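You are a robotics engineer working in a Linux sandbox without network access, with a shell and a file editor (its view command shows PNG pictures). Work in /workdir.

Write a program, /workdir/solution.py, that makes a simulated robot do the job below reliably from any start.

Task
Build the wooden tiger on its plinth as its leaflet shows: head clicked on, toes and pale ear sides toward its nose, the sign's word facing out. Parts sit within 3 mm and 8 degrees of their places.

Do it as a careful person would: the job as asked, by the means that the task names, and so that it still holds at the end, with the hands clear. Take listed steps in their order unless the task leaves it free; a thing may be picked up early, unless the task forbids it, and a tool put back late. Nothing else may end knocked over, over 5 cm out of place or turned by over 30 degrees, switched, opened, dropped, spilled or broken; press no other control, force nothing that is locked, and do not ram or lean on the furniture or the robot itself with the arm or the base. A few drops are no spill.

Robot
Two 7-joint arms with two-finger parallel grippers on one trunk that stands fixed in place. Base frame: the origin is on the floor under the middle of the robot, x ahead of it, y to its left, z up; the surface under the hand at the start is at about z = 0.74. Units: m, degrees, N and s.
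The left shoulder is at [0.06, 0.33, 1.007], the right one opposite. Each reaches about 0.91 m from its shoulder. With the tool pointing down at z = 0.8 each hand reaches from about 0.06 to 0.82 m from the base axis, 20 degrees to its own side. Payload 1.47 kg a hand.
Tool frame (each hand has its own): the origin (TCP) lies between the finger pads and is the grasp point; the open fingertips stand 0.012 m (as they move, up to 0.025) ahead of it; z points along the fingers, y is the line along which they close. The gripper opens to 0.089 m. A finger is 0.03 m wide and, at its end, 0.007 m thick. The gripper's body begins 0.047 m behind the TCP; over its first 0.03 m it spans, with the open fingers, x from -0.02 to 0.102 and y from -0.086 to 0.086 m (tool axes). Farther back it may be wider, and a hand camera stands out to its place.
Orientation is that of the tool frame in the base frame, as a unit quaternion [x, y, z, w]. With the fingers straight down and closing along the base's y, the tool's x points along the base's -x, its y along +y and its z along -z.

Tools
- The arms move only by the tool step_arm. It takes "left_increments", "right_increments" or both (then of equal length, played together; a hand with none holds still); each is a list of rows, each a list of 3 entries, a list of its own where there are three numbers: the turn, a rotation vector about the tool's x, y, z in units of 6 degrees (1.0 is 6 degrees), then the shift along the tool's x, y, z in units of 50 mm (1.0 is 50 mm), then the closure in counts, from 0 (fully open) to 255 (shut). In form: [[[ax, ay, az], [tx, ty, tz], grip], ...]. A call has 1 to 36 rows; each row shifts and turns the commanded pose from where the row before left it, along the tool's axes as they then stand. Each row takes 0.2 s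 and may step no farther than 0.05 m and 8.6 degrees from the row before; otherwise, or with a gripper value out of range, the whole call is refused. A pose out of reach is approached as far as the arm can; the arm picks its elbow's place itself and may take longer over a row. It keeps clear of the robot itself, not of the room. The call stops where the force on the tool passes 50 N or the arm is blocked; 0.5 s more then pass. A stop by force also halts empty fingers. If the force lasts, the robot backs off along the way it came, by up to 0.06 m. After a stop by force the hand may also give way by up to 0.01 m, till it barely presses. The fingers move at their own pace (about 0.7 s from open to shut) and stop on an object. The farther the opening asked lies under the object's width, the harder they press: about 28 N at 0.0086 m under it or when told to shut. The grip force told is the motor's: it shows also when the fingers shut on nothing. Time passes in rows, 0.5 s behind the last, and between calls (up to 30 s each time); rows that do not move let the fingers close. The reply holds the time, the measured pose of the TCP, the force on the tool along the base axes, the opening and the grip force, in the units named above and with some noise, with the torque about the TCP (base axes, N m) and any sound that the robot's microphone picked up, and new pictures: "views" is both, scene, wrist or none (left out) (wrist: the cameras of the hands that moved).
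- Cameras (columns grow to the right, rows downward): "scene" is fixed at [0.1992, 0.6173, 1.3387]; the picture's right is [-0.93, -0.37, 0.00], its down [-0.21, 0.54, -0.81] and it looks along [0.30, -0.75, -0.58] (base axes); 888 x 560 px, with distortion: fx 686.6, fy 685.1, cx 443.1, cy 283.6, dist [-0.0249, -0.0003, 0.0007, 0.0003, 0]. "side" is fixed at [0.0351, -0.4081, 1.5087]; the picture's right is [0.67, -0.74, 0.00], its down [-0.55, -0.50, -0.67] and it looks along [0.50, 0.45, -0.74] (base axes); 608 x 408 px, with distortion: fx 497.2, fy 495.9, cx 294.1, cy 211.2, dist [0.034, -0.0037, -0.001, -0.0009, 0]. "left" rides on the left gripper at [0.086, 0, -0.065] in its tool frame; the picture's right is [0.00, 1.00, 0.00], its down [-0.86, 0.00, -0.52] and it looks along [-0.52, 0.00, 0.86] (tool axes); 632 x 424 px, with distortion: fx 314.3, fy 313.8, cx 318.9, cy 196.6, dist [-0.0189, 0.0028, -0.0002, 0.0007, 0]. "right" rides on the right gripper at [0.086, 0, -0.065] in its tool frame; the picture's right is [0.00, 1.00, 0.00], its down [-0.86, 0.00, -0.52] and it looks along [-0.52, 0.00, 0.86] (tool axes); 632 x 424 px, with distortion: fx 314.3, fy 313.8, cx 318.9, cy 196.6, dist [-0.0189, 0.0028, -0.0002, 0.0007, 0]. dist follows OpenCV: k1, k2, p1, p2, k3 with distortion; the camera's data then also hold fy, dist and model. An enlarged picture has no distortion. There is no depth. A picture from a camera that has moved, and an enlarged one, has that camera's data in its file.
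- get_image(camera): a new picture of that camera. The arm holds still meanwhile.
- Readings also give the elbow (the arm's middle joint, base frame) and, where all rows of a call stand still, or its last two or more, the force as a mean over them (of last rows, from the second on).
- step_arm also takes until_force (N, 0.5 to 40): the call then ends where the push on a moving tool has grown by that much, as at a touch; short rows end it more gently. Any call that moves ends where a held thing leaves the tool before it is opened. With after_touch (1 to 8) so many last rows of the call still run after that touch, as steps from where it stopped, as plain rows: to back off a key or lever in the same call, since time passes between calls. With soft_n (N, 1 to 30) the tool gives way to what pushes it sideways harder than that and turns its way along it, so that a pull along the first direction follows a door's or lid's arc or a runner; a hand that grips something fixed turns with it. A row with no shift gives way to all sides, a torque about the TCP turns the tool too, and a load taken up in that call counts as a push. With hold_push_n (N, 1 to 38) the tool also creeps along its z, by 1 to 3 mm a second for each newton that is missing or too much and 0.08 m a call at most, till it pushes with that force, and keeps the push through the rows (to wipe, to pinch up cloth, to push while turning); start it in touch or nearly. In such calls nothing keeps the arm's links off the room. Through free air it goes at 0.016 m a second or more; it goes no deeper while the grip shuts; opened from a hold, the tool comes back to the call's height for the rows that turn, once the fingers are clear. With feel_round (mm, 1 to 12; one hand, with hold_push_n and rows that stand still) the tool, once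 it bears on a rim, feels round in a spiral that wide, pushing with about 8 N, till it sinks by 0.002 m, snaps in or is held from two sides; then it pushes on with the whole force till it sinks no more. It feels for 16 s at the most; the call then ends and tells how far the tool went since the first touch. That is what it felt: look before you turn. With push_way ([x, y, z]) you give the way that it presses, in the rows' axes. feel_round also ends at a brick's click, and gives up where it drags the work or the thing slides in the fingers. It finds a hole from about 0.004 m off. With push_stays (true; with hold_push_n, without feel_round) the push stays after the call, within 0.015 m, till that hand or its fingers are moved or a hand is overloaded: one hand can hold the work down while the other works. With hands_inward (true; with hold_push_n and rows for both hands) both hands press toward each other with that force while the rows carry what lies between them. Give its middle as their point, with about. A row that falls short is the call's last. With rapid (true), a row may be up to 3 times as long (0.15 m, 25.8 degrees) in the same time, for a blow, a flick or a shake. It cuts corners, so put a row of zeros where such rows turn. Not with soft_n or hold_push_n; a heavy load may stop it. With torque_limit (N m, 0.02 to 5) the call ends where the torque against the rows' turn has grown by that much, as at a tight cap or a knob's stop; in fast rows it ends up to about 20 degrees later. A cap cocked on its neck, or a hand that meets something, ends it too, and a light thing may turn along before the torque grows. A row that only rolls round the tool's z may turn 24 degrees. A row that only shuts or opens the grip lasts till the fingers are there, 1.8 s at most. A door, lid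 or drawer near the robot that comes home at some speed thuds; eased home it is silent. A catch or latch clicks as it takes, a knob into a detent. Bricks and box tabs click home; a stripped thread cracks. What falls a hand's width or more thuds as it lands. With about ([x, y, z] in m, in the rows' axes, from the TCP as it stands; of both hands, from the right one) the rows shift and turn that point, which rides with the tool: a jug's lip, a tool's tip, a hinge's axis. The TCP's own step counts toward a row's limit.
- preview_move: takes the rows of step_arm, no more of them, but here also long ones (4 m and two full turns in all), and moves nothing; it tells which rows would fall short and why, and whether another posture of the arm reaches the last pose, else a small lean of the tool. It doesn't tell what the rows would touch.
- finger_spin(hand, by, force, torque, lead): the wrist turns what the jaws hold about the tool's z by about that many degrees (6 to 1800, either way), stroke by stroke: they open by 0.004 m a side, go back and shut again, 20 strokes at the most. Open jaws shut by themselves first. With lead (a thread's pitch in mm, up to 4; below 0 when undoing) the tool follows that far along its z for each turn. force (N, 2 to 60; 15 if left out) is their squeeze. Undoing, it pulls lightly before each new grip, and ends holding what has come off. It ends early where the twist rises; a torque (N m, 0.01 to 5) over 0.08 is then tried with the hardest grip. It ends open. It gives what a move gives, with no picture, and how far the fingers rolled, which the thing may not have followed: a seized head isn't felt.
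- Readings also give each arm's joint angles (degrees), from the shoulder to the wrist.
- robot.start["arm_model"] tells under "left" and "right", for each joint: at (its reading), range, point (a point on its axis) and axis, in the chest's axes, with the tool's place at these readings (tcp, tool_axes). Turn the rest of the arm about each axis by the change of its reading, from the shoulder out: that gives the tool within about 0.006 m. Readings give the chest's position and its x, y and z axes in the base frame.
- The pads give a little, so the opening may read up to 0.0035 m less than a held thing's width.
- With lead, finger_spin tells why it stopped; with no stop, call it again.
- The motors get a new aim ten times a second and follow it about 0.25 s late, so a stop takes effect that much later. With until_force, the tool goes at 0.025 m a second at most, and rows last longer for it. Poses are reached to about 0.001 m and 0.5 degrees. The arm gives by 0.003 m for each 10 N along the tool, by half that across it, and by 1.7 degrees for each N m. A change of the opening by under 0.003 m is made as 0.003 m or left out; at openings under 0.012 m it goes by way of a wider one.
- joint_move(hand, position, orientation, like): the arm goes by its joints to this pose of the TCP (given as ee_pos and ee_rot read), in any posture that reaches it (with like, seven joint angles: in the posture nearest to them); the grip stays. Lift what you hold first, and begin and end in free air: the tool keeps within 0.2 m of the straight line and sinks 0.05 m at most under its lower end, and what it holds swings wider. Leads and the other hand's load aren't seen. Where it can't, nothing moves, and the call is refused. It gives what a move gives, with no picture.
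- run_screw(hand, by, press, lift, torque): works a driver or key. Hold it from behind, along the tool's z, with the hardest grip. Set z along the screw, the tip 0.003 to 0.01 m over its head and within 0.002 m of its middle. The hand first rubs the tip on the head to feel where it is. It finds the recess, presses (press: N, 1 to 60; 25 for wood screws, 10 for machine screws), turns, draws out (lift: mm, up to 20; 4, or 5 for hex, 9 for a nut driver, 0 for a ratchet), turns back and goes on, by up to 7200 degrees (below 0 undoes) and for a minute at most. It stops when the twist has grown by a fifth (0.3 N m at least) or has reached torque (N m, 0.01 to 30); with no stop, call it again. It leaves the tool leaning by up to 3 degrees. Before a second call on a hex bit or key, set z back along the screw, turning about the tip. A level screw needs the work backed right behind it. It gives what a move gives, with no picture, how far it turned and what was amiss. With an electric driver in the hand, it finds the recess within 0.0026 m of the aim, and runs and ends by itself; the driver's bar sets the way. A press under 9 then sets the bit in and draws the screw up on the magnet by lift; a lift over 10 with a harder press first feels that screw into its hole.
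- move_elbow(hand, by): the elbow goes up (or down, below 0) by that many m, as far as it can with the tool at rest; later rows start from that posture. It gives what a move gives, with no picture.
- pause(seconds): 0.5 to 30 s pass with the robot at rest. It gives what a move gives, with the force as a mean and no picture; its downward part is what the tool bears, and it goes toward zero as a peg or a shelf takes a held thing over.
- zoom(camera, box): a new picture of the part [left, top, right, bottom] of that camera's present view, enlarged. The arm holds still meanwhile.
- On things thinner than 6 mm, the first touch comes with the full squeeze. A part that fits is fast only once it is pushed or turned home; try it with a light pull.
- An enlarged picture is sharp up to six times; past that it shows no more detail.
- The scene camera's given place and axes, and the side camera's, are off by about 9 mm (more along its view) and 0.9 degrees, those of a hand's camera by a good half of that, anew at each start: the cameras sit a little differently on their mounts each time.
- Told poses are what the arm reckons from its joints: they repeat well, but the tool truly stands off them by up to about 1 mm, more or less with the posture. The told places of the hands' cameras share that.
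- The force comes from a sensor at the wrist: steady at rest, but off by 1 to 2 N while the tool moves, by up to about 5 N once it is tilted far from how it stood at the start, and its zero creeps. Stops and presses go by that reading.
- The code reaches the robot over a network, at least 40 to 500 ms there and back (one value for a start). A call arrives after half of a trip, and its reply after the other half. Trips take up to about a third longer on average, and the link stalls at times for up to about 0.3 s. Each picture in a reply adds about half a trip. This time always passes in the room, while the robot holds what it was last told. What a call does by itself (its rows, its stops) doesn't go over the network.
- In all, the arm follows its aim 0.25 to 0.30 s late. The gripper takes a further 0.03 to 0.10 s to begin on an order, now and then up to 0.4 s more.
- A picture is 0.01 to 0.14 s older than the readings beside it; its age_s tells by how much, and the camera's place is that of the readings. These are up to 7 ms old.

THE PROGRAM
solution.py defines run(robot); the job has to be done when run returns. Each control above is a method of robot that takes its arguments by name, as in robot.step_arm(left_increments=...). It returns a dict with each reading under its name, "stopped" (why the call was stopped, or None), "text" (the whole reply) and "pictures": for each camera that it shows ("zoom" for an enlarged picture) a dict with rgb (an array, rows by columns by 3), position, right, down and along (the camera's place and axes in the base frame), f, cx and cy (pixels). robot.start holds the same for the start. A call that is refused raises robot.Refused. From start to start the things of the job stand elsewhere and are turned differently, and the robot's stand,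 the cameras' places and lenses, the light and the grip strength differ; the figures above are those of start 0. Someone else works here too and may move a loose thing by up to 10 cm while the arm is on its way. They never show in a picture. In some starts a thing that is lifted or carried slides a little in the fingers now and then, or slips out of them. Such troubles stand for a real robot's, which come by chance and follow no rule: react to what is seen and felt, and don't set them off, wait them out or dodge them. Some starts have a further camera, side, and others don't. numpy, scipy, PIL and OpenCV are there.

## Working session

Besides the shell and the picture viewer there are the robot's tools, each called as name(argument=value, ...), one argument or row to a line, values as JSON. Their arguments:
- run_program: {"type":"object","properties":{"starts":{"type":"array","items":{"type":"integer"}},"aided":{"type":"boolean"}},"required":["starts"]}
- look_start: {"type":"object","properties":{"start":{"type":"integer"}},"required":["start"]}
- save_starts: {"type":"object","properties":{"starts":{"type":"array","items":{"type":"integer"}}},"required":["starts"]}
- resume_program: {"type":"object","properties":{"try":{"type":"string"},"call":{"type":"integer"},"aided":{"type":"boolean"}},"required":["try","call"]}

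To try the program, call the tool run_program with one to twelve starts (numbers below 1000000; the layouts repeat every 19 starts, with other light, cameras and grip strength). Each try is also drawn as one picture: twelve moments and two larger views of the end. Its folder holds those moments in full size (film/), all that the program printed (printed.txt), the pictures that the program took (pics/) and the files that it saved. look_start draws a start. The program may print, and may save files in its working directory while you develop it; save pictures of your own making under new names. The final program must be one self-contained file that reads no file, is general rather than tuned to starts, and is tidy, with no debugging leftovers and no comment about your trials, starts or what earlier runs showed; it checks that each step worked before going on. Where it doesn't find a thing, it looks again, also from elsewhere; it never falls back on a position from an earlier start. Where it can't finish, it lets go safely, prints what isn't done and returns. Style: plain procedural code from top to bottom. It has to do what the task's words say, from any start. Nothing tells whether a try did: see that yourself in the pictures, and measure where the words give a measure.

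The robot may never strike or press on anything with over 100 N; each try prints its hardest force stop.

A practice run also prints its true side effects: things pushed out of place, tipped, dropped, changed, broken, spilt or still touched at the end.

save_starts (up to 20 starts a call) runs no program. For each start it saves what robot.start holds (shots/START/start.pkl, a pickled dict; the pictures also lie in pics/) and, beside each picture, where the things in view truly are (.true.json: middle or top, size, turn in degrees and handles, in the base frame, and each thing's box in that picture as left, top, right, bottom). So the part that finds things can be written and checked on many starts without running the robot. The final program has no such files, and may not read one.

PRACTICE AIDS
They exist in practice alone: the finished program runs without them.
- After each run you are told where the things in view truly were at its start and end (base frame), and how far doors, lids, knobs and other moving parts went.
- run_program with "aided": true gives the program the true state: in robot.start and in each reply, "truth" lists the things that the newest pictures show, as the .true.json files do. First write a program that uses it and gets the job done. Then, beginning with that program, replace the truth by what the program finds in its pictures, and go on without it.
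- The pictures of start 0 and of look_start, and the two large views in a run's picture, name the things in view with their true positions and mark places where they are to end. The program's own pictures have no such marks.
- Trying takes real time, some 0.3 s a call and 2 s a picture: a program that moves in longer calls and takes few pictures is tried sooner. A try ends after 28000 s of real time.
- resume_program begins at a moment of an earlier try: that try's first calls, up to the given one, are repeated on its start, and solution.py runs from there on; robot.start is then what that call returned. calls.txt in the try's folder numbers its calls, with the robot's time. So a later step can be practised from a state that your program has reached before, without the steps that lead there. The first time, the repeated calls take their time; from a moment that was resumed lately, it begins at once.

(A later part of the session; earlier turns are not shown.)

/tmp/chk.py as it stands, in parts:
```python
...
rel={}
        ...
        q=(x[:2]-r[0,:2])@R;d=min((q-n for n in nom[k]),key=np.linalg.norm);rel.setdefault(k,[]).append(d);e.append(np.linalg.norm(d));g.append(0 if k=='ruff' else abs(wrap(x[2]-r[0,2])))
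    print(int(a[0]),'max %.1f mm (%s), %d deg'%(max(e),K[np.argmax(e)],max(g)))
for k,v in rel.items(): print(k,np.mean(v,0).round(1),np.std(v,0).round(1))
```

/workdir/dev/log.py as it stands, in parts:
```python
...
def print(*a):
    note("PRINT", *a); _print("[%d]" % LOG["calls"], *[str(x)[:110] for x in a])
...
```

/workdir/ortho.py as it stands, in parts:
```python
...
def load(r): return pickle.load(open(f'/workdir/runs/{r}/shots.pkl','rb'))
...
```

```bash
cd /workdir; cat dev/p0_head.py; cat dev/p8_build.py
```

```text
"""Build the wooden tiger on its plinth, in the order of its leaflet."""
import functools
import itertools

import cv2
import numpy as np
from scipy import ndimage, sparse
from scipy.spatial import ConvexHull, cKDTree
from scipy.spatial.transform import Rotation

HANDS = ("left", "right")
X, Y, Z = np.eye(3)
state = {}


class Mishap(Exception):
    """Something went otherwise than planned, and the robot has to take stock."""


# ---------------------------------------------------------------- poses

def pose(position=(0, 0, 0), axes=np.eye(3)):
    T = np.eye(4)
    T[:3, :3] = axes
    T[:3, 3] = position
    return T


def turn(vector):
    """Rotation matrix of a rotation vector in radians."""
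    return cv2.Rodrigues(np.asarray(vector, float))[0]


def about(axis, degrees):
    return turn(np.asarray(axis) * np.radians(degrees))


def turn_vector(axes):
    return Rotation.from_matrix(axes).as_rotvec()


def inverse(T):
    return pose(-T[:3, :3].T @ T[:3, 3], T[:3, :3].T)


def apply(T, points):
    return np.asarray(points) @ T[:3, :3].T + T[:3, 3]


def shifted(T, shift):
    return pose(T[:3, 3] + shift, T[:3, :3])


def raised(T, height):
    return shifted(T, max(0, height - T[2, 3]) * Z)


def nudged(T, twist, centre):
    """T, turned by twist[3:] about centre and shifted by twist[:3]."""
    R = turn(twist[3:])
    return pose(centre + twist[:3] - R @ centre, R) @ T


def apart(A, B, point=(0, 0, 0)):
    """Distance (m) at a point of their frame, and angle (degrees), between two poses."""
    angle = np.degrees(np.linalg.norm(turn_vector(A[:3, :3].T @ B[:3, :3])))
    return np.linalg.norm(apply(A, point) - apply(B, point)), angle


def heading(vector):
    return np.degrees(np.arctan2(vector[1], vector[0]))


def lean(vector):
    """Degrees between a unit vector and straight up."""
    return np.degrees(np.arccos(np.clip(vector[2], -1, 1)))


def wrap(degrees):
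    return (degrees + 180) % 360 - 180


def unit(vector):
    return vector / max(np.linalg.norm(vector), 1e-12)


def grid(*values):
    return np.stack(np.meshgrid(*values, indexing="ij"), -1).reshape(-1, len(values)).astype(float)


def downward(yaw, pitch=0):
    """Tool axes with the camera's side at this heading and the fingers tipped toward it."""
    return about(Z, yaw) @ about(X, 180) @ about(Y, pitch)


# ---------------------------------------------------------------- handling

def look_in_hand(hand, reach):
    """Measure how the held part sits in the fingers, where it may have slid or swung.

    Tells whether it is as the picture shows, as far as other parts let it be seen.
    """
    load = state["load"][hand]
    kind, T = load["part"]["kind"], tool(hand) @ load["held"]
    view = snap(hand, np.r_[outline_of(kind, T), outline_of(kind, shifted(T, -reach * Z))])
    others, down = fingers_in(view) + neighbours(kind, T), -view["tool"][2, :3] * (1, 0, 1)
    if support(view, SHAPES[kind], T, others)[1] < 0.3 * support(view, SHAPES[kind], T, fingers_in(view))[1]:
        return True
    stiffness, pads = prior((0.003, 0.0005, 0.003), (1.5, 5, 4)), (fingertip(load["width"]) - 0.006) * Z

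    def fitted(start, within=0.001):
        held = fit(SHAPES[kind], [(view, view["tool"], others)], start, stiffness, within)
        return held, *support(view, SHAPES[kind], view["tool"] @ held, others)
    stayed, moved = fitted(load["held"]), [fitted(load["held"], reach)]
    if max(stayed[1], moved[0][1]) < SURE_FIT:
        moved += [fitted(nudged(load["held"], np.r_[drop * down, np.radians(angle) * Y], pads), reach)
                  for angle, drop in grid((0, -15, 15, -35, 35), (0, 0.008))[1:]]
    held, share, _ = max((found for found in moved if found[1] > stayed[1] + 0.03), key=merit, default=stayed)
    if kind == "sign":
        held, share, _ = fitted(inverse(view["tool"]) @ by_its_word(view, view["tool"] @ held, others))
    if share < (0.42 if kind == "ruff" else 0.55):
        return False
    load["held"] = held
    return True


def take(hand, part, grasp, way, others=()):
    """Close the fingers on a part, coming at it against the direction way and steering by pictures.

    A grasp that fails keeps a higher cost, so that others get their turn.
    """
    kind, views = part["kind"], []
    grasp["cost"] += 1
    set_fingers(hand, grasp["opening"])
    outside = shifted(part["pose"] @ grasp["tool"], way * STAND_OFF)
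    travel(hand, outside)
    try:
        for reach, least in ((0.006, 0.5 if kind in ("ear", "sign") else GOOD_FIT), (0.002, 0.45)):
            views.append(snap(hand, outline_of(kind, part["pose"])))
            part["pose"] = measure(part, views, reach, least, sink=0.004 if others else 0.0015, others=others)
            G = part["pose"] @ grasp["tool"]
            G = shifted(G, max(0, 0.0015 - clearance(finger_shape(grasp["width"]), G, np.zeros((0, 3)))) * Z)
            if len(views) == 1:
                outside = shifted(G, way * STAND_OFF)
                slide(hand, shifted(G, way * 0.045))
            met = apart(tool(hand), G)[0] > 0.0008 and slide(hand, G, 0.005, touch=True, until_force=7)["stopped"]
            if apart(tool(hand), G)[0] > (0.003 if met else 0.006):
                raise Mishap(f"the fingers met something on their way to the {kind}")
        held = inverse(tool(hand)) @ part["pose"]
        gap = set_fingers(hand, 0)
        if not -0.0055 < gap - grasp["width"] < 0.003:
            raise Mishap(f"the fingers did not close on the {kind} as they should")
    except Mishap:
        set_fingers(hand, grasp["opening"])
        slide(hand, outside, 0.02)
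        raise
    grasp["cost"] -= 1
    held = shifted(held, -(held @ grasp["tool"])[1, 3] * Y)
    state["load"][hand] = {"part": part, "held": held, "width": gap, "opening": grasp["opening"], "misses": 0}
    part["pose"] = None


def let_go(hand, way):
    """Open the fingers and back off along a direction."""
    load, state["load"][hand] = state["load"][hand], None
    set_fingers(hand, load["opening"])
    slide(hand, shifted(tool(hand), way * STAND_OFF), 0.02)


def measure_left(hand, part, reach, **options):
    """Note the pose of a part that a hand has let go of, from where the hand is if the part shows from there."""
    kind, T = part["kind"], part["pose"]
    hidden = shown(planned_view(hand, tool(hand)), kind, T, neighbours(kind, T, part)) < 0.3
    view = hidden and look_at(kind, T, part) or snap(hand, outline_of(kind, T))
    part["pose"] = measure(part, [view], reach, **options)


def lower_and_let_go(hand):
    """Leave the held part on whatever lies under it."""
    slide(hand, shifted(tool(hand), (state["table"] - tool(hand)[2, 3]) * Z), 0.005, touch=True, until_force=4)
    let_go(hand, Z)


def present_grasp(hand):
    load = state["load"][hand]
    return {"tool": inverse(load["held"]), "width": load["width"], "opening": load["opening"], "clean": True}


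def set_aside(hand):
    """Put the held part down on a free piece of the table."""
    load = state["load"][hand]
    part = load["part"]
    T = plan_setting_down(hand, present_grasp(hand), part["kind"])
    if T is None:
        raise Mishap(f"there is no free place for the {part['kind']}")
    park(other(hand))
    carry(hand, shifted(T, 0.04 * Z) @ inverse(load["held"]))
    if look_in_hand(hand, 0.005):
        slide(hand, shifted(T, 0.025 * Z) @ inverse(load["held"]), 0.01)
    slide(hand, shifted(T, -0.01 * Z) @ inverse(load["held"]), 0.0015, touch=True, until_force=4)
    part["pose"] = T
    let_go(hand, Z)
    measure_left(hand, part, 0.006)


def pass_over(giver, goal):
    """Pass the held part to the other hand, in a grasp that suits its goal. Tells whether there was a way to."""
    taker, load = other(giver), state["load"][giver]
    part = load["part"]
    for _ in range(3):
        plan = plan_passing(part["kind"], [(0, (giver, present_grasp(giver)))], goal)
        if plan is None:
            return False
        *_, grasp, T = plan
        planned = load["held"]
        park(taker)
        carry(giver, T @ inverse(planned))
        if not look_in_hand(giver, 0.005):
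            return False
        if passing_cost(part["kind"], present_grasp(giver), grasp) < np.inf and apart(planned, load["held"])[1] < 10:
            break
    part["pose"] = tool(giver) @ load["held"]
    try:
        take(taker, part, grasp, -(part["pose"] @ grasp["tool"])[:3, 2],
             [(body, tool(giver)) for body in PALM + finger_shape(load["width"])])
    finally:
        part["pose"] = None
    let_go(giver, -tool(giver)[:3, 2])
    return True


# ---------------------------------------------------------------- building

# Where to tap for a hole that is not quite at its measured place, in two rounds: close round it, then farther out.
TAPS = (ring(0.0008, 0)[[0, 12, 4, 16, 8, 20]], ring(0.0015, 0)[1::2])


def goal_of(step):
    _, host, place, _ = STEPS[step]
    return part_called(host)["pose"] @ pose(np.array(place) / 1000)


def built(step):
    return next((part for part in state["parts"] if part["step"] == step), None)


def in_place(step, T):
    """Whether a part is in its place, allowing for the error of a single look. An unclicked head stands proud."""
    middle = bounds(STEPS[step][0]).mean(0)
    off = apply(T, middle) - apply(goal_of(step), middle)
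    angle = lean(T[:3, 2]) if step == RUFF else apart(T, goal_of(step))[1]
    return np.linalg.norm(off[:2]) < 0.0045 and abs(off[2]) < 0.003 and angle < 7


def suits(hand, step):
    """Whether a hand can put its part in place as it holds it now."""
    grasp, goal = present_grasp(hand), goal_of(step)
    return slant(grasp, goal) < 52 and station(STEPS[step][0], goal, spare=0.005)(hand, grasp) < np.inf


def sighting_place(hand, G, host):
    """A tool pose near G from which the held part hides little of the part that is to take it."""
    kind, points = host["kind"], thinned(obstacles())
    others, near = neighbours(kind, host["pose"], host), posture(hand, G)
    options = []
    for shift in grid((-0.12, -0.08, -0.04, 0, 0.04), (-0.12, -0.06, 0, 0.06, 0.12), (0.01, 0.04, 0.07)):
        stance = shifted(G, about(Z, heading(G[:3, 0])) @ shift)
        seen = shown(planned_view(hand, stance), kind, host["pose"], others)
        options.append((2 * np.linalg.norm(shift) - np.sqrt(seen), stance))

    def further(stance):
        angles = posture(hand, stance, near)
        return np.inf if angles is None else 60 * max(0, 0.02 - swing_clearance(hand, angles, angles, points))
    return next((stance for _, stance in cheapest(options, further)), G)


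def settle(hand, T):
    """Move the held part to a pose, and on till its foot stands truly there."""
    held = state["load"][hand]["held"]
    for _ in range(4):
        slide(hand, T @ inverse(held), 0.003)
        if np.linalg.norm(((tool(hand) @ held) - T)[:2, 3]) < 0.00025:
            break


def press(hand, force):
    """Push straight down up to a force, which the arm meets with about a millimetre of give for each newton."""
    return slide(hand, shifted(tool(hand), -(0.001 * force + 0.002) * Z), 0.001, touch=True, until_force=force)


def correct_depth(hand, excess):
    """Note that the held part hangs lower than it seemed to. Pictures err along the camera's line of sight."""
    load = state["load"][hand]
    T = tool(hand) @ load["held"]
    sight = sight_line(planned_view(hand, tool(hand)), T[:3, 3])
    way = np.r_[sight[:2] / max(sight[2], np.linalg.norm(sight[:2])), 1]
    load["held"] = inverse(tool(hand)) @ shifted(T, -excess * way)


def push_home(hand, step, taps):
    """Lower the held part into its place, tapping round for it where it lands on the rim. Tells whether it went in."""
    goal, load, depth = goal_of(step), state["load"][hand], STEPS[step][3] / 1000
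    inside = depth - (0.0017 if step == HEAD else 0.0035)

    def height():
        return (tool(hand) @ load["held"] - goal)[2, 3]

    def tap(offset, top):
        aim = goal @ pose(offset)
        settle(hand, shifted(aim, (top + 0.002) * Z))
        slide(hand, shifted(aim, -0.003 * Z) @ inverse(load["held"]), 0.0007, touch=True, until_force=4)
    tap(0 * Z, depth)
    if depth + 0.0018 < height() < depth + 0.009:
        correct_depth(hand, height() - depth - 0.0007)
        tap(0 * Z, height())
    for offset in taps:
        if height() > inside:
            tap(offset, max(height(), depth))
    if step != HEAD and 0.001 < height() < inside:
        press(hand, 8)
    return height() < (inside if step == HEAD else 0.003)


def click_head(hand, force):
    """Press the head on with the shut fingertips, since it would slide in a grip. Tells whether it clicked."""
    head = part_called("head")
    across = head["pose"][:3, :3] @ X * np.sign(tool(hand)[:3, 0] @ head["pose"][:3, 0])
    top = apply(head["pose"], (0, 0, bounds("head")[1, 2] + fingertip(0)))
    G = pose(top, downward(heading(across)))
    travel(hand, shifted(G, 0.05 * Z))
    set_fingers(hand, 0)
    slide(hand, shifted(G, 0.006 * Z), 0.01)
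    slide(hand, shifted(G, -0.006 * Z), 0.001, touch=True, until_force=4)
    replies = [press(hand, force), slide(hand, shifted(G, 0.06 * Z), 0.01)]
    set_fingers(hand, OPEN)
    return any("snap" in str(reply.get("heard")) for reply in replies)


def mount(hand, step):
    """Put the held part in its place, and see that it sits there."""
    kind, host_kind, _, depth = STEPS[step]
    load, host, views = state["load"][hand], part_called(host_kind), []
    part = load["part"]

    def over(height):
        return shifted(goal_of(step), (depth / 1000 + height) * Z) @ inverse(load["held"])
    park(other(hand))
    carry(hand, sighting_place(hand, over(0.02), host))
    for reach in (0.006, 0.003):
        if not look_in_hand(hand, reach) or not suits(hand, step):
            load["misses"] += 1
            return
        views.insert(0, snap(hand, outline_of(host_kind, host["pose"])))
        set_pose(host, measure(host, views, reach, 0.5, tilt=0.5))
        if len(views) == 1:
            travel(hand, over(0.012))
    if not push_home(hand, step, TAPS[load["misses"] % 2]):
        load["misses"] += 1
        slide(hand, over(0.02), 0.005)
        return
    if step == HEAD:
        press(hand, 11)
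    if step == TAIL:
        # The tail is heavy at the back, and stays upright if it is let go pressed down and to the front of its hole.
        slide(hand, shifted(tool(hand), goal_of(step)[:3, :3] @ (-0.0025, 0, -0.0025)), 0.0007)
    part["pose"], clicked = goal_of(step), False
    let_go(hand, Z)
    for force in (26, 38) if step == HEAD else ():
        if not clicked:
            measure_left(hand, part, 0.008, sink=0.008)
            clicked = click_head(hand, force)
            part["pose"] = goal_of(step)
    measure_left(hand, part, 0.004, sink=0.003)
    if not clicked and not in_place(step, part["pose"]):
        raise Mishap(f"the {kind} does not sit in its place")
    part["step"] = step
    set_pose(part, part["pose"])


def loose():
    return [part for part in located() if part["step"] is None and part["kind"] not in BASES]


def litter():
    """The loose parts that have fallen onto the plinth, the topmost first."""
    plinth, found = part_called("plinth")["pose"], []
    for part in loose() if plinth is not None else ():
        local = apply(inverse(plinth) @ part["pose"], SKINS[part["kind"]])
        if (np.abs(local[:, :2]) < bounds("plinth")[1, :2]).all(1).any():
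            found.append(part)
    return sorted(found, key=lambda part: -middle_of(part["kind"], part["pose"])[2])


def blocked(step):
    """Whether a fallen part lies where a step's part has to go."""
    return any(clearance(SHAPES[STEPS[step][0]], shifted(goal_of(step), lift * Z), outline) < 0.004
               for outline in [apply(part["pose"], SKINS[part["kind"]]) for part in litter()] for lift in (0, 0.03))


def fetch(step):
    """Pick up the part for a step, but first whatever has fallen onto the plinth."""
    kind = None if step is None else STEPS[step][0]
    for parts in [[part] for part in litter()] + [[part for part in loose() if part["kind"] == kind]]:
        plans = [(plan, part) for part in parts
                 if (plan := plan_transfer(part, goal_of(step) if part["kind"] == kind else None))]
        if plans:
            (_, hand, grasp), part = min(plans, key=lambda pair: pair[0][0])
            park(other(hand))
            take(hand, part, grasp, Z)
            slide(hand, shifted(tool(hand), 0.02 * Z), 0.01)
            return
    raise Mishap(f"there is no way to take up the {kind or 'fallen part'}")


def holder():
    return next((hand for hand in HANDS if state["load"][hand]), None)


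def advance(step):
    """Do the next thing that a step needs, or with no step, clear the plinth."""
    hand = holder()
    load = state["load"].get(hand)
    if load is None:
        fetch(step)
    elif step is None or load["part"]["kind"] != STEPS[step][0] or load["misses"] > 3 or blocked(step):
        set_aside(hand)
    elif suits(hand, step):
        mount(hand, step)
    elif not (look_in_hand(hand, 0.005) and pass_over(hand, goal_of(step))):
        set_aside(hand)


def confirm(part):
    """Look whether a part is still where it was and faces the same way. Forget its place if it has gone."""
    kind = part["kind"]
    view = None if part["pose"] is None else look_at(kind, part["pose"], part)
    if view is not None:
        near = measure(part, [view], 0.005, 0, sink=0.002)
        T, share, _ = best_twin(kind, near, view, part, 1.15)
        if share < GOOD_FIT or part["step"] is not None and not sits(part["step"], T):
            part["step"] = None
        set_pose(part, T if share >= GOOD_FIT else None)


def sits(step, T):
    """Whether a part is on the tiger, as far as a look from afar can tell."""
    distance, angle = apart(T, built(step)["pose"], bounds(STEPS[step][0]).mean(0))
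    return distance < 0.007 and (step == RUFF or angle < 9)


def inspect():
    """Look over the tiger, but for the parts that later ones hold down."""
    for step in reversed(range(len(STEPS))):
        if built(step) and not (step in LEGS and built(BODY) or step in (BODY, RUFF) and built(HEAD)):
            confirm(built(step))


def adopt():
    """Count the loose parts that are found sitting in their places as put on."""
    for step, (kind, host, *_) in enumerate(STEPS):
        if not built(step) and not missing(["plinth"]) and (host == "plinth" or part_called(host)["step"] is not None):
            for part in located():
                if part["kind"] == kind and part["step"] is None and in_place(step, part["pose"]):
                    part["step"] = step
                    set_pose(part, part["pose"])


def find_base(base, volumes, spare):
    """Find the plinth or the stand. If it shows nowhere, it is still in its place, under something that fell."""
    last = base["pose"]
    confirm(base)
    find_standing([[base["kind"]]], volumes, spare)
    if base["pose"] is None:
        set_pose(base, last)


def take_stock():
    """Find out where every part is, and look again from elsewhere for those that are missing."""
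    for hand in 2 * HANDS:
        if tool(hand)[2, 3] < 0.99:
            slide(hand, raised(tool(hand), 1.0), touch=True)
    for variant in range(3):
        views = survey(variant)
        state["calibrated"] = state["calibrated"] or set_up_cameras(views)
        if not state["calibrated"]:
            continue
        map_clutter(views)
        volumes, spare = colour_volumes(views), 3 + 4 * variant
        for kind in BASES:
            find_base(part_called(kind), volumes, spare)
        if variant == 0:
            for part in loose():
                confirm(part)
            inspect()
        find_in_stand()
        if "background" in state and missing():
            find_fallen(views, volumes)
        find_standing(SEARCH_ORDER, volumes, spare)
        map_clutter(views)
        if "background" not in state:
            state["background"] = strange_volume(views)
        if not missing():
            break
    adopt()


def next_step():
    """The first step that is still to do and has its part at hand, or None. The head and all under it come first."""
    for step, (kind, *_) in enumerate(STEPS):
        if not built(step):
            unused = [part for part in state["parts"] if part["kind"] == kind and part["step"] is None]
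            if len(unused) > len(missing([kind])) and not missing(["plinth"]):
                return step
            if step <= HEAD:
                break
    return None


def begin(robot):
    start = robot.start
    state.clear()
    state.update(
        robot=robot, readings=dict(start), table=0.74, clutter=np.zeros((0, 3)), calibrated=False, mishaps=0,
        chest=pose(start["chest position"], np.transpose(start["chest axes"])),
        arm={hand: {key: np.array(value, float) for key, value in start["arm_model"][hand].items()} for hand in HANDS},
        camera=dict.fromkeys(HANDS, CAMERA), offset=dict.fromkeys(HANDS, np.eye(4)), opening=dict.fromkeys(HANDS, OPEN),
        counts=dict.fromkeys(HANDS, 0), load=dict.fromkeys(HANDS),
        parts=[{"kind": kind, "pose": None, "step": None} for kind in BASES + tuple(step[0] for step in STEPS)])
    state["lens"] = {hand: make_view(hand, start["pictures"][hand]) for hand in HANDS}


def finish():
    """Put down what the hands still hold, take them clear and say what is not done."""
    for hand, action in itertools.product(HANDS, (set_aside, lower_and_let_go, park)):
        try:
            if state["load"][hand] or action is park:
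                action(hand)
        except Mishap as what:
            print(f"At the end, {what}.")
    undone = [STEPS[step][0] for step in range(len(STEPS)) if not built(step)]
    print(f"Not put on: {', '.join(undone)}." if undone else "The tiger is built.")


def run(robot):
    begin(robot)
    unsure = True
    for _ in range(120):
        try:
            if unsure:
                take_stock()
                unsure = False
            if next_step() is None and not litter() and not holder():
                break
            advance(next_step())
            if next_step() is None and not holder():
                inspect()
                unsure = bool(missing())
        except Mishap as what:
            print(f"Taking stock, since {what}.")
            unsure, state["mishaps"] = True, state["mishaps"] + 1
            if holder():
                state["load"][holder()]["misses"] += 1
            if state["mishaps"] > 12:
                break
    finish()
```

```bash
cd /workdir; cat dev/p4_arm.py; cat dev/log.py; cat dev/mkx.py; cat dev/env.py
```

```text
# ---------------------------------------------------------------- the arms

def call(name, **arguments):
    reply = getattr(state["robot"], name)(**arguments)
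    state["readings"].update(reply)
    return reply


def reading(hand, name):
    return np.array(state["readings"][f"{hand}_{name}"], float)


def other(hand):
    return HANDS[1 - HANDS.index(hand)]


def side_of(hand):
    """The sign of y on a hand's own side."""
    return 1 if hand == "left" else -1


def told_tool(hand):
    return pose(reading(hand, "ee_pos"), Rotation.from_quat(reading(hand, "ee_rot")).as_matrix())


def tool(hand):
    """The tool's pose, in step with the place last told for its camera."""
    return told_tool(hand) @ state["offset"][hand]


def chain(hand, angles):
    """The joints' axes and points, and the tool's pose, at these joint angles."""
    model, T = state["arm"][hand], state["chest"]
    axes, points = [], []
    for axis, point, angle in zip(model["axis"], model["point"], angles - model["at"]):
        axes.append(T[:3, :3] @ axis)
        points.append(T[:3, :3] @ point + T[:3, 3])
        R = about(axis, angle)
        T = T @ pose(point - R @ point, R)
    return np.array(axes), np.array(points), T @ pose(model["tcp"], model["tool_axes"].T)


def solve_arm(hand, goal, angles, swivel, margins):
    """Joint angles near the given ones that reach a pose and keep margins to the joints' ends, or None."""
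    low, high = state["arm"][hand]["range"].T + margins * [[1], [-1]]
    for count in range(40):
        axes, points, T = chain(hand, angles)
        error = np.r_[goal[:3, 3] - T[:3, 3], 0.3 * turn_vector(goal[:3, :3] @ T[:3, :3].T)]
        if np.linalg.norm(error) < 0.0005 and count > 8:
            return angles if low[6] < angles[6] < high[6] else None
        slopes = np.r_[np.cross(axes, T[:3, 3] - points).T, 0.3 * axes.T]
        back = slopes.T @ np.linalg.inv(slopes @ slopes.T + 2e-4 * np.eye(6))
        ease = np.clip(angles, low + 8, high - 8) - angles
        ease[2] = 0.5 * (swivel - angles[2])
        step = np.degrees(back @ error) + (count < 14) * (np.eye(7) - back @ slopes) @ ease
        angles = angles + step * min(1, 25 / max(np.abs(step).max(), 1e-9))
        angles = np.r_[np.clip(angles, low, high)[:6], wrap(angles[6])]
    return None


def posture(hand, goal, near=None, barely=False):
    """Elbow-up joint angles for a tool pose, or None.

    With near, they continue from those angles. With near or barely, they may come close to the joints' ends.
    """
    margins = np.array([(12, 12, 12, 30, 12, 12, 12), (12, 12, 12, 8, 12, 12, 12)])
    if barely or near is not None:
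        margins = np.maximum(margins - 9, 3)
    if near is not None:
        angles = solve_arm(hand, goal, near, near[2], margins)
        return angles if angles is not None and np.abs(angles - near).max() < 70 else None
    wrist = apply(goal, (0, 0, -0.2)) - apply(state["chest"], state["arm"][hand]["point"][0])
    if np.linalg.norm(wrist) > 0.76 and not barely:
        return None
    side, azimuth = -side_of(hand), heading(wrist)
    upright = turn(np.cross(goal[:3, 2], -Z)) @ goal[:3, :3]
    seed = np.array([side * azimuth, 0, 0, 115, 0, 65, wrap(side * (azimuth - heading(upright[:, 0])))])
    for swivel in (0, 35, -35):
        angles = solve_arm(hand, goal, seed, swivel, margins)
        if angles is not None:
            return angles
    return None


def arm_balls(hand, angles):
    """Centres of the balls that cover the wrist, the forearm and the elbow."""
    _, points, T = chain(hand, angles)
    knuckle, wrist, elbow = apply(T, (0, 0, -0.235)), points[4], points[3]
    return np.r_[np.linspace(knuckle, wrist, 3), np.linspace(wrist, elbow, 8)[1:]]


def clearance(solids, T, points, within=0.04):
    """Least distance from a shape at pose T to the table and to some points, up to within."""
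    own = corners(solids)
    least = min(within, apply(T, own)[:, 2].min() - state["table"])
    local = apply(inverse(T), points)
    local = local[((local > own.min(0) - within) & (local < own.max(0) + within)).all(1)]
    for body in solids:
        low, high = body["points"].min(0) - within, body["points"].max(0) + within
        near = local[((local > low) & (local < high)).all(1)]
        if len(near):
            least = min(least, distance_to([body], near).min())
    return least


def arm_clearance(hand, angles, points):
    balls = arm_balls(hand, angles)
    least = balls[:, 2].min() - state["table"]
    points = points[points[:, 2] > balls[:, 2].min() - 0.11]
    if len(points):
        least = min(least, cKDTree(balls).query(points)[0].min())
    return least - 0.065


def hand_shape(hand):
    """The hand as it is now, with what it holds, in the tool frame."""
    solids, load = PALM + finger_shape(state["opening"][hand]), state["load"][hand]
    if load:
        solids = solids + [solid(apply(load["held"], box(*bounds(load["part"]["kind"]).T)) * 1000, None)]
    return solids


def arm_points(hand, angles):
    """Points that cover one arm and its hand, for the other arm to keep clear of."""
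    shell = 0.06 * np.array([unit(v) for v in grid(*[(-1, -0.4, 0.4, 1)] * 3)])
    own = apply(chain(hand, angles)[2], skin(hand_shape(hand), 0.008))
    return np.r_[own, (arm_balls(hand, angles)[:, None] + shell).reshape(-1, 3)]


def located():
    return [part for part in state["parts"] if part["pose"] is not None]


def obstacles(without=None):
    """Points on all that stands on the table, but for one part."""
    parts = [apply(part["pose"], SKINS[part["kind"]]) for part in located() if part is not without]
    return np.concatenate([state["clutter"]] + parts)


def thinned(points, step=0.008):
    return points[np.unique((points / step).round().astype(int), axis=0, return_index=True)[1]]


def swing_clearance(hand, first, last, points):
    """Least clearance along a move by the joints."""
    solids, least = hand_shape(hand), np.inf
    for angles in np.linspace(first, last, int(np.abs(last - first).max() / 3) + 3):
        least = min(least, clearance(solids, chain(hand, angles)[2], points), arm_clearance(hand, angles, points))
    return least


def check_loads(mover, reply):
    """Notice that a hand has lost what it held."""
    for hand, load in state["load"].items():
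        told = hand == mover and "left the tool" in (reply["stopped"] or "")
        if load and (told or reading(hand, "finger_gap") < load["width"] / 2):
            state["load"][hand], state["opening"][hand] = None, 0.0
            raise Mishap(f"the {load['part']['kind']} slipped out of the fingers")


def move(hand, name, /, touch=False, **arguments):
    """Make a move that may only be stopped if it is meant to touch something."""
    try:
        reply = call(name, **arguments)
    except state["robot"].Refused as why:
        raise Mishap(f"a move was refused: {why}") from why
    check_loads(hand, reply)
    if reply["stopped"] and not touch:
        raise Mishap(f"the {hand} arm was stopped: {reply['stopped']}")
    return reply


def follow(hand, poses, **options):
    """Move the tool through poses, one to a row."""
    steps = [inverse(A) @ B for A, B in zip([tool(hand)] + poses, poses)]
    rows = [[(np.degrees(turn_vector(step[:3, :3])) / 6).tolist(), (step[:3, 3] / 0.05).tolist(), state["counts"][hand]]
            for step in steps]
    return move(hand, "step_arm", **{f"{hand}_increments": rows}, **options)


def slide(hand, goal, step=0.04, **options):
    """Move the tool straight to a pose, in rows of at most step."""
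    start = tool(hand)
    shift, spin = goal[:3, 3] - start[:3, 3], turn_vector(start[:3, :3].T @ goal[:3, :3])
    count = int(np.clip(np.ceil(max(np.linalg.norm(shift) / step, np.degrees(np.linalg.norm(spin)) / 7)), 1, 36))
    shares = np.arange(1, count + 1) / count
    return follow(hand, [pose(start[:3, 3] + shift * k, start[:3, :3] @ turn(spin * k)) for k in shares], **options)


def still_rows(hand, count=1):
    return {f"{hand}_increments": [[[0, 0, 0], [0, 0, 0], state["counts"][hand]]] * count}


def set_fingers(hand, opening):
    """Drive the fingers to an opening, and tell the gap that they reach."""
    state["counts"][hand] = int(np.interp(opening, (0, 0.022, 0.044, 0.0669, OPEN), (255, 192, 128, 64, 0)))
    call("step_arm", **still_rows(hand))
    state["opening"][hand] = float(np.clip(reading(hand, "finger_gap"), 0, OPEN))
    return state["opening"][hand]


def find_way(hand, goal):
    """The lowest clear way to a pose: (clearance, where to rise to, where to swing to, its joint angles)."""
    now, start, end = reading(hand, "joint angles"), tool(hand), posture(hand, goal)
    if end is None and (end := posture(hand, goal, barely=True)) is None:
        raise Mishap(f"the {hand} arm cannot reach where it has to go")
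    points = np.r_[thinned(obstacles()), arm_points(other(hand), reading(other(hand), "joint angles"))]
    best, up, first, over, last = (-np.inf,), start, now, goal, end
    for height in min(start[2, 3], goal[2, 3]) + np.arange(0, 0.4, 0.03):
        if height > start[2, 3] and (angles := posture(hand, raised(start, height), now)) is not None:
            up, first = raised(start, height), angles
        if (angles := posture(hand, raised(goal, height), end)) is not None:
            over, last = raised(goal, height), angles
        room = swing_clearance(hand, first, last, points)
        if room > best[0] + 0.002:
            best = (room, up, over, last)
        if room > 0.02:
            break
    return best


def swing(hand, goal, angles, halvings=0):
    """Go to a pose by the joints, in halves if the way strays far from a straight line or is refused."""
    path = np.linspace(reading(hand, "joint angles"), angles, 25)
    places = np.array([chain(hand, values)[2][:3, 3] for values in path])
    astray = np.linalg.norm(places - np.linspace(places[0], places[-1], len(places)), axis=1).max()
    if astray < 0.12 and places[:, 2].min() > places[[0, -1], 2].min() - 0.03:
        told = goal @ inverse(state["offset"][hand])
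        try:
            move(hand, "joint_move", hand=hand, position=told[:3, 3].tolist(), like=angles.tolist(),
                 orientation=Rotation.from_matrix(told[:3, :3]).as_quat().tolist())
            return
        except Mishap as what:
            if halvings > 2 or not isinstance(what.__cause__, state["robot"].Refused):
                raise
    swing(hand, chain(hand, path[12])[2] @ state["offset"][hand], path[12], halvings + 1)
    swing(hand, goal, angles, halvings + 1)


def travel(hand, goal):
    """Bring the tool to a pose, rising over what stands in the way."""
    if apart(tool(hand), goal)[0] < 0.002 and apart(tool(hand), goal)[1] < 2:
        return
    room, *way = find_way(hand, goal)
    while room < 0.012 and tool(hand)[2, 3] < 1.05:
        before = tool(hand)[2, 3]
        slide(hand, shifted(tool(hand), 0.08 * Z))
        room, *way = find_way(hand, goal)
        if tool(hand)[2, 3] < before + 0.04:
            break
    if room < 0.004:
        raise Mishap(f"the {hand} arm has no clear way")
    up, over, angles = way
    if up[2, 3] > tool(hand)[2, 3] + 0.001:
        slide(hand, up)
    swing(hand, over, angles)
    if over[2, 3] > goal[2, 3] + 0.001:
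        slide(hand, goal, 0.02)


def height_map(points, half, empty):
    """The height of the highest point in each centimetre cell, out to half cells from the origin."""
    cells = np.round(points[:, :2] / 0.01).astype(int) + half
    inside = ((cells >= 0) & (cells <= 2 * half)).all(1)
    heights = np.full((2 * half + 1, 2 * half + 1), empty)
    np.maximum.at(heights, tuple(cells[inside].T), points[inside, 2])
    return heights


def low_way(hand, end):
    """Places for the tool, turned as it is, that lead to over a point, round things rather than over them."""
    here, span = tool(hand)[:3, 3], np.arange(-60, 61) * 0.01
    tops = height_map(obstacles() - here * (1, 1, 0), 60, state["table"])
    underside = height_map(here - apply(tool(hand), skin(hand_shape(hand), 0.006)), 20, -1.0)
    heights = ndimage.grey_dilation(ndimage.maximum_filter(tops, 5), structure=underside) + 0.015
    places = np.c_[grid(span, span) + here[:2], np.maximum(heights.ravel(), here[2])]
    toll = places[:, 2] - here[2] + 0.02 + cKDTree(state["bare"][:, :2]).query(places[:, :2])[0]
    cells = cKDTree(places[:, :2])
    a, b = cells.query_pairs(0.023, output_type="ndarray").T
    costs = sparse.csr_matrix((np.linalg.norm(places[a] - places[b], axis=1) * (toll[a] + toll[b]), (a, b)))
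    costs.resize(len(places), len(places))
    first, last = cells.query([here[:2], end[:2]])[1]
    onward, way = sparse.csgraph.dijkstra(costs, False, last, True)[1], [first]
    while way[-1] != last:
        way.append(onward[way[-1]])
    return np.r_[[here], places[way]]


def carry(hand, goal):
    """Bring a held part to a pose, low over the table for as far as can be, so that it never has far to fall."""
    way, poses = low_way(hand, goal[:3, 3]), []
    course = np.r_[0, np.cumsum(np.linalg.norm(np.diff(way, axis=0), axis=1))]
    angles, points = reading(hand, "joint angles"), thinned(obstacles())
    for distance in np.arange(0.025, course[-1], 0.025)[:36]:
        G = pose([np.interp(distance, course, values) for values in way.T], tool(hand)[:3, :3])
        angles = posture(hand, G, angles)
        if angles is None or arm_clearance(hand, angles, points) < 0.015:
            break
        if G[2, 3] > goal[2, 3] and np.linalg.norm((G - goal)[:2, 3]) < 0.1:
            break
        poses.append(G)
    if poses:
        follow(hand, poses)
    travel(hand, goal)


def park(hand):
    travel(hand, pose((0.25, 0.5 * side_of(hand), 1.15), downward(45 * side_of(hand))))


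# ======== practice logging only
import pickle, time, copy, traceback, resource
LOG = dict(events=[], views=[], lines=[], calls=0, t0=time.time())
def note(*a):
    LOG["lines"].append("[%d %.0fs] " % (LOG["calls"], state["readings"]["time"]) + " ".join(str(x) for x in a))
def f1(v, n=1): return "(" + " ".join("%.*f" % (n, x) for x in np.ravel(v)) + ")"
def dd(A, B, kind=None):
    m = bounds(kind).mean(0) if kind else np.zeros(3)
    return f1((apply(B, m) - apply(A, m)) * 1e3) + f1(np.degrees(turn_vector(B[:3, :3] @ A[:3, :3].T)))
def frozen():
    return copy.deepcopy({k: v for k, v in state.items() if k not in ("robot", "readings", "lens", "clutter", "bare", "background")})
def wrapped(name):
    def deco(w):
        orig = globals()[name]
        globals()[name] = lambda *a, **k: w(orig, *a, **k)
    return deco
@wrapped("call")
def _(o, name, **k):
    try: r = o(name, **k)
    except Exception as e: note("REFUSED", name, k if name != "step_arm" else "", [f1(reading(h, "joint angles"), 0) for h in HANDS], e); raise
    LOG["calls"] += 1
    if r.get("truth"): LOG["truth"] = r["truth"]
    if name == "step_arm":
        h = "left" if "left_increments" in k else "right"
        opt = {a[:7]: b for a, b in k.items() if "incr" not in a and a != "push_way"}
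        if opt and opt != {"until_f": 7} or r["stopped"] or r.get("heard"):
            extra = [l for l in r["text"].split("\n") if not l.startswith(("time", "left", "right", "chest", "stopped in"))]
            note("   ", h[0], opt, "rel", f1((tool(h)[:3, 3] - LOG.get("home", 0)) * 1e3), "F", f1(reading(h, "ft_force")), f1(reading(h, "torque"), 2), "gap", r[h + "_finger_gap"], "TOUCH" if "as much as was asked" in (r["stopped"] or "") else (r["stopped"] or "")[17:120], extra or "")
    elif r.get("stopped") or r.get("heard"): note("STOP", name, r["stopped"], r.get("heard"), [f1(tool(h)[:3, 3] * 1e3, 0) for h in HANDS])
    return r
@wrapped("make_view")
def _(o, hand, picture):
    v = o(hand, picture); v["n"] = len(LOG["views"])
    LOG["views"].append(dict(hand=hand, pic=dict(picture, rgb=cv2.imencode(".png", picture["rgb"])[1]), state=frozen(), readings={k: v for k, v in state["readings"].items() if k.startswith(("left", "right", "time"))}, call=LOG["calls"], view=v if len(LOG["views"]) < 12 else dict(tool=v["tool"]), truth=LOG.get("truth")))
    return v
@wrapped("refit")
def _(o, kind, T, views, reach, *a, **k):
    r = o(kind, T, views, reach, *a, **k)
    LOG["events"].append(("refit", kind, T, [v["n"] for v in views], reach, r))
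    if not LOG.get("quiet"): note("  refit", kind, [v["n"] for v in views], dd(T, r[0], kind), "%.2f %d" % r[1:])
    return r
@wrapped("identify")
def _(o, guesses):
    n, before = len(LOG["events"]), len(missing()); LOG["quiet"] = True
    try: o(guesses)
    finally: LOG["quiet"] = False
    E = LOG["events"][n:]
    if E:
        best = max(E[-24:], key=lambda e: (e[5][1] - .45) * e[5][2]); rivals = [e for e in E if e[1] != best[1] or apart(e[5][0], best[5][0])[1] > 15 and best[1] != "ruff"]
        rv = max(rivals, key=lambda e: (e[5][1] - .45) * e[5][2]) if rivals else None
        note("identify", best[1], best[3], len(E) - 1, f1(middle_of(best[1], best[5][0]) * 1e3, 0), "yaw %.0f" % heading(best[5][0][:3, 0]), "%.2f %d" % best[5][1:], "rival %s %.2f %d" % (rv[1], *rv[5][1:]) if rv else "", "OK" if len(missing()) < before else "rejected")
@wrapped("search_round")
def _(o, centre, radius):
    n = len(LOG["views"]); before = [p for p in missing()]; LOG["best"] = []; r = o(centre, radius)
    got = [p for p in before if p["pose"] is not None]
    if len(LOG["views"]) > n: note("search", f1(centre * 1e3, 0), "r %.0f" % (radius * 1e3), list(range(n, len(LOG["views"]))), r, LOG["best"], [(p["kind"], f1(middle_of(p["kind"], p["pose"]) * 1e3, 0), f1(p["pose"][2, :3], 2)) for p in got])
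    return r
@wrapped("best_free_fit")
def _(o, kind, guesses, views):
    R = o(kind, guesses, views)
    for r in [R]:
        LOG["best"].append("%s %.2f" % (kind, r[1]))
        for v in views: LOG["events"].append(("refit", kind, r[0], [v["n"]], 0, (r[0], r[1] + .0001 * len(views), 0)))
    return R
@wrapped("measure")
def _(o, part, views, *a, **k):
    if LOG.get("quiet"): return o(part, views, *a, **k)
    n = len(LOG["events"]); LOG["quiet"] = True; T = part["pose"]
    try: return o(part, views, *a, **k)
    finally:
        LOG["quiet"] = False; E = LOG["events"][n:]; b = max(E, key=lambda e: e[5][1] + .04 * (e is E[0]))
        note("  measure", part["kind"], b[3], dd(T, b[5][0], part["kind"]), "%.2f %d" % b[5][1:], "x%d" % len(E) if len(E) > 1 else "")
@wrapped("confirm")
def _(o, part):
    n = len(LOG["events"]); LOG["quiet"] = True; T, step = part["pose"], part["step"]
    try: return o(part)
    finally:
        LOG["quiet"] = False; E = LOG["events"][n:]
        if E: note("  confirm", part["kind"], step, E[0][3], "GONE" if part["pose"] is None else dd(T, part["pose"], part["kind"]), " ".join("%.2f/%d" % e[5][1:] for e in E[-len(twins(part["kind"])):][:4]), "UNBUILT" if step != part["step"] else "")
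        elif T is not None: note("  confirm", part["kind"], "NO VIEW")
@wrapped("set_up_cameras")
def _(o, views):
    LOG["quiet"] = True; r = o(views); LOG["quiet"] = False
    note("cameras", r, "table %.1f" % (state["table"] * 1e3)); return r
@wrapped("support")
def _(o, *a):
    r = o(*a); LOG.setdefault("shares", []).append(r[0]); return r
@wrapped("look_in_hand")
def _(o, hand, *a):
    L = state["load"][hand]; A = L["held"]; LOG["shares"] = []
    try: return o(hand, *a)
    finally: note("  in hand", [len(LOG["views"]) - 1], dd(A, L["held"], L["part"]["kind"]), "%.2f" % max(LOG["shares"][2:], default=-1), "x%d" % len(LOG["shares"][2:]))
@wrapped("take")
def _(o, hand, part, grasp, *a):
    note("take", hand, part["kind"], f1(grasp["tool"][:3, 3] * 1e3, 0), "slant %.0f" % slant(grasp, part["pose"]), "cost %.1f" % grasp["cost"])
    o(hand, part, grasp, *a); note("  gap %.1f of %.1f" % (state["opening"][hand] * 1e3, grasp["width"] * 1e3))
@wrapped("push_home")
def _(o, hand, step, *a):
    home = goal_of(step) @ inverse(state["load"][hand]["held"]); note("push", STEPS[step][0], "home", f1(home[:3, 3] * 1e3)); LOG["home"] = home[:3, 3]
    r = o(hand, step, *a); note("  pushed", STEPS[step][0], dd(home, tool(hand))); return r
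@wrapped("mount")
def _(o, hand, step):
    o(hand, step); G = goal_of(step); p = built(step)
    if p: note("MOUNTED", step, STEPS[step][0], dd(np.eye(4), inverse(G) @ p["pose"], p["kind"]))
@wrapped("set_aside")
def _(o, hand): note("SET ASIDE", hand); o(hand)
@wrapped("pass_over")
def _(o, hand, goal): note("PASS", hand); r = o(hand, goal); note("  passed", r); return r
@wrapped("plan_transfer")
def _(o, part, goal):
    t = time.process_time(); r = o(part, goal); note("  plan", part["kind"], r and "%.1f" % r[0], "cpu %.0f" % (time.process_time() - t)); return r
@wrapped("follow")
def _(o, hand, poses, **k):
    if state["load"][hand] and len(poses) > 3 and not k and np.linalg.norm((poses[-1] - poses[0])[:2, 3]) > .02:
        r = o(hand, poses); note("  low way", f1([(G[2, 3] - poses[0][2, 3]) * 1e3 for G in poses], 0), "off", dd(poses[-1], tool(hand))); return r
    return o(hand, poses, **k)
@wrapped("correct_depth")
def _(o, hand, e): note("  DEPTH %.1f" % (e * 1e3)); o(hand, e)
@wrapped("find_way")
def _(o, hand, goal):
    r = o(hand, goal)
    if r[0] < 0.015: note("  tight way", hand, "%.0f" % (r[0] * 1e3))
    return r
_print = print
def print(*a):
    note("PRINT", *a); _print("[%d]" % LOG["calls"], *[str(x)[:110] for x in a])
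@wrapped("run")
def _(o, robot):
    try: o(robot)
    except Exception: note(traceback.format_exc()); _print(traceback.format_exc()[-400:])
    finally:
        for v in LOG["views"]: v["tool"] = v.pop("view")["tool"]
        open("log.txt", "w").write("\n".join(LOG["lines"]) + "\n")
        pickle.dump(dict(readings={k: v for k, v in state["readings"].items() if k.startswith(("left", "right", "time"))}, views=LOG["views"], events=LOG["events"], state=dict(frozen(), clutter=state["clutter"], bare=state.get("bare"), background=state.get("background")), start={k: v for k, v in robot.start.items() if k != "pictures"}), open("log.pkl", "wb"))
        _print("built", sum(p["step"] is not None for p in state["parts"]), "calls", LOG["calls"], "cpu %.0f" % time.process_time(), "MB %d" % (resource.getrusage(0).ru_maxrss / 1024))
import pickle,sys,base64,zlib,subprocess
run,call,body=sys.argv[1],int(sys.argv[2]),sys.argv[3]
d=pickle.load(open(f'/workdir/runs/{run}/log.pkl','rb'))
v=[v for v in d['views'] if v['call']<=call][-1]
blob=base64.b64encode(zlib.compress(pickle.dumps(v['state']))).decode()
src=''.join(open(f'/workdir/dev/{f}.py').read() for f in 'p0_head p1_shapes p2_hand p3_fit p4_arm p5_look p6_find p6_search p7_plan p8_build'.split())
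lens={h:[x for x in d['views'][:12] if x['hand']==h][0] for h in('left','right')}
import cv2
L={h:dict(hand=h,f=x['pic']['f'],cx=x['pic']['cx'],cy=x['pic']['cy']) for h,x in lens.items()}
src+=f'''
import pickle,base64,zlib
def f1(v, n=1): return "(" + " ".join("%.*f" % (n, x) for x in np.ravel(v)) + ")"
def dd(A, B, kind=None):
    m = bounds(kind).mean(0) if kind else np.zeros(3)
    return f1((apply(B, m) - apply(A, m)) * 1e3) + f1(np.degrees(turn_vector(B[:3, :3] @ A[:3, :3].T)))
def run(robot):
    state.update(pickle.loads(zlib.decompress(base64.b64decode("{blob}"))))
    state.update(robot=robot,readings=dict(robot.start),clutter=np.zeros((0,3)))
    state["lens"]={{h:make_view(h,call("get_image",camera=h)["pictures"][h]) for h in HANDS}}
    hand=holder();part=state["load"][hand]["part"];step=9;goal=goal_of(step)
    def tell(tag): print(tag,dd(np.eye(4),inverse(goal)@tool(hand)@state["load"][hand]["held"],"tail"),f1(reading(hand,"ft_force")@goal[:3,:3]))
    tell("seated")
{body}
    tell("before opening")
    part["pose"]=goal
    let_go(hand,Z)
    measure_left(hand,part,0.004,sink=0.003)
    print("seen",dd(np.eye(4),inverse(goal)@part["pose"],"tail"))
'''
open('/workdir/solution.py','w').write(src)
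import pickle,sys,os,time
MODS=globals().get('MODS',sorted(f[:-3] for f in os.listdir('/workdir/dev') if f[0]=='p' and f[1].isdigit()))
for f in MODS: exec(compile(open(f'/workdir/dev/{f}.py').read(),f+'.py','exec'))
exec(open('/workdir/dev/tools.py').read())
NAMES={'tiger plinth':'plinth','front leg':'front leg','hind leg':'hind leg','tiger body':'body','neck ruff':'ruff','tiger head':'head','tiger ear':'ear','tiger tail':'tail','name sign':'sign','parts stand':'stand'}
KINDS=('plinth','stand','front leg','front leg','hind leg','hind leg','body','ruff','head','ear','ear','tail','sign')
def tpose(t):
    k=NAMES[t['name']];R=about(Z,t['yaw']);b=bounds(k).mean(0);c=np.array(t['centre'])
    return pose(np.r_[(c-R@b)[:2],t['foot_top_z'][0]],R)
def fresh(st):
    state.clear()
    state.update(readings=dict(st),offset={h:np.eye(4) for h in HANDS},counts={h:0 for h in HANDS},opening={h:.0889 for h in HANDS},camera={h:CAMERA.copy() for h in HANDS},
      load={h:None for h in HANDS},table=.74,mishaps=0,parts=[dict(kind=k,pose=None,step=None) for k in KINDS],clutter=np.zeros((0,3)),chest=pose(st['chest position'],np.array(st['chest axes']).T),
      arm={h:{k:np.array(v,float) for k,v in st['arm_model'][h].items()} for h in HANDS})
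def survey_data(s):
    d=loadshots('006_start%d'%s);fresh(d['start'])
    V=[dict(make_view(x['hand'],x['pic']),tag=x['tag']) for x in d['shots'] if x['tag']=='survey']
    state['lens']={v['hand']:{k:v[k] for k in('hand','f','centre','size')} for v in V}
    T={}
    for t in d['start']['truth']+sum([x['truth'] for x in d['shots']],[]):
        if t['name'] in NAMES: T[(t['name'],tuple(np.round(t['centre'],2)))]=t
    return V,list(T.values())
STARTS=[0,1,2,3,4,5,7,9,10,13,14,17]
```

```bash
cd /workdir; export OMP_NUM_THREADS=1 OPENBLAS_NUM_THREADS=1; ls runs/040_start177 runs/040_start177/film | head -40; tail -60 runs/040_start177/calls.txt | cut -c1-170; python - <<'EOF'
import re
s=open('/tmp/chk.py').read()
a=s.index("D='''")+5;b=s.index("'''",a)
D='''177 488 37 0 433 35 0 433 69 0 530 68 0 530 34 0 489 51 0 442 51 0 446 67 -1 445 36 0 556 50 0 487 -3 0 434 51 -1
178 368 -71 86 333 -124 86 367 -127 86 374 -30 86 340 -27 86 354 -70 86 351 -118 0 367 -115 86 336 -113 87 359 -6 86 408 -74 86 351 -125 85
179 412 130 -84 439 189 -84 404 186 -84 449 92 -84 414 89 -84 428 132 -84 423 181 0 438 178 -84 408 174 -84 434 67 -84 372 126 -84 422 187 -84
180 439 13 -90 436 69 -90 471 69 -90 437 -28 -89 471 -28 -90 454 14 -89 453 63 0 439 58 -89 470 58 -89 455 -51 -89 399 12 -89 454 69 -90
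181 531 7 117 528 -57 117 559 -41 117 484 29 117 515 45 117 519 0 117 542 -43 0 525 -46 117 553 -32 119 490 57 118 567 26 118 544 -49 117
182 477 67 -159 541 58 -159 529 90 -159 451 22 -159 438 54 -159 483 53 -158 527 71 0 530 55 -159 519 84 -157 424 29 -159 463 104 -159 534 74 -159'''
s=s[:a]+D+s[b:]
s=s.replace("    print(int(a[0]),","    print(np.round([rel[k][-1] for k in ('body','head','tail')],1).tolist(),int(a[0]),")
open('/tmp/chk2.py','w').write(s)
EOF
python /tmp/chk2.py; python - <<'EOF'
import json,glob
f=glob.glob('/workdir/shots/1000/pics/*right.true.json') or glob.glob('/workdir/shots/*/*/*.true.json')
d=json.load(open(f[0]))
for t in (d if isinstance(d,list) else d.get('things',[])):
    if 'tail' in t['name']: print(t)
EOF
```

```text
runs/040_start177:
calls.txt
film
film.png
pics
printed.txt
solution.py

runs/040_start177/film:
00_0s.png
01_26s.png
02_69s.png
03_102s.png
04_147s.png
05_185s.png
06_250s.png
07_314s.png
08_392s.png
09_488s.png
10_635s.png
11_777s.png
383 680.8 s step_arm
384 681.7 s step_arm
385 682.6 s step_arm
386 683.5 s step_arm
387 689.1 s step_arm
388 691.0 s step_arm
389 692.5 s step_arm
390 694.2 s step_arm
391 694.4 s zoom
392 701.7 s joint_move
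393 704.1 s joint_move
394 705.4 s step_arm
395 707.8 s joint_move
396 710.1 s step_arm
397 710.3 s zoom
398 711.4 s step_arm
399 714.1 s step_arm
400 714.3 s zoom
401 718.5 s step_arm
402 720.4 s step_arm
403 721.7 s step_arm
404 724.3 s step_arm
405 727.2 s joint_move
406 727.4 s zoom
407 728.1 s zoom
408 729.9 s step_arm
409 730.9 s joint_move
410 733.6 s step_arm
411 733.8 s zoom
412 734.1 s zoom
413 736.1 s step_arm
414 737.0 s step_arm
415 737.9 s step_arm
416 738.9 s step_arm
417 741.1 s step_arm
418 742.3 s step_arm
419 743.2 s step_arm
420 744.1 s step_arm
421 745.0 s step_arm
422 747.2 s step_arm
423 748.1 s step_arm
424 749.0 s step_arm
425 749.9 s step_arm
426 750.8 s step_arm
427 754.4 s step_arm
428 755.5 s step_arm
429 757.2 s step_arm
430 757.4 s zoom
431 759.6 s step_arm
432 763.6 s joint_move
433 764.7 s step_arm
434 764.9 s zoom
435 767.8 s joint_move
436 768.0 s zoom
437 768.8 s zoom
438 769.6 s zoom
439 772.3 s joint_move
440 772.4 s zoom
441 775.5 s joint_move
442 777.4 s joint_move
{'front leg': [[-56.3, 32.0], [-56.3, -2.1]], 'hind leg': [[41.0, 32.0], [41.0, -2.1]], 'body': [[-0.4, 15.0]], 'ruff': [[-48.4, 15.0]], 'head': [[-55.9, 15.0]], 'ear': [[-44.4, 30.5], [-44.4, -0.5]], 'tail': [[62.9, 15.0]], 'sign': [[0.0, -41.0]]}
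[[1.4, -1.0], [1.9, -1.0], [5.1, -2.0]] 177 max 5.5 mm (tail), 1 deg
[[0.4, -1.0], [0.8, -1.8], [1.3, -1.5]] 178 max 2.0 mm (head), 1 deg
[[0.1, 1.1], [0.3, 0.9], [2.0, 0.3]] 179 max 2.1 mm (tail), 0 deg
[[-0.6, 0.0], [-0.1, 0.0], [1.1, 1.0]] 180 max 1.9 mm (ruff), 1 deg
[[-0.4, -1.1], [0.1, -1.2], [0.2, -1.2]] 181 max 2.4 mm (ruff), 2 deg
[[-0.2, 0.2], [0.2, -1.1], [0.2, 1.5]] 182 max 1.5 mm (tail), 2 deg
front leg [ 0.4 -0.3] [0.6 0.6]
hind leg [ 0.3 -0.3] [0.5 0.7]
body [ 0.1 -0.3] [0.7 0.8]
ruff [-0.1 -0.8] [1.4 1. ]
ear [ 0.1 -0.4] [0.9 0.8]
tail [ 1.6 -0.3] [1.7 1.3]
sign [-0.   0.9] [0.6 0.3]
head [ 0.5 -0.7] [0.7 0.9]
{'name': 'tiger tail', 'centre': [0.276, -0.2, 0.748], 'size': [0.036, 0.016, 0.088], 'yaw': 118.0, 'tilt': 95, 'foot_top_z': [0.732, 0.763], 'box': [329, -36, 376, 3]}
```

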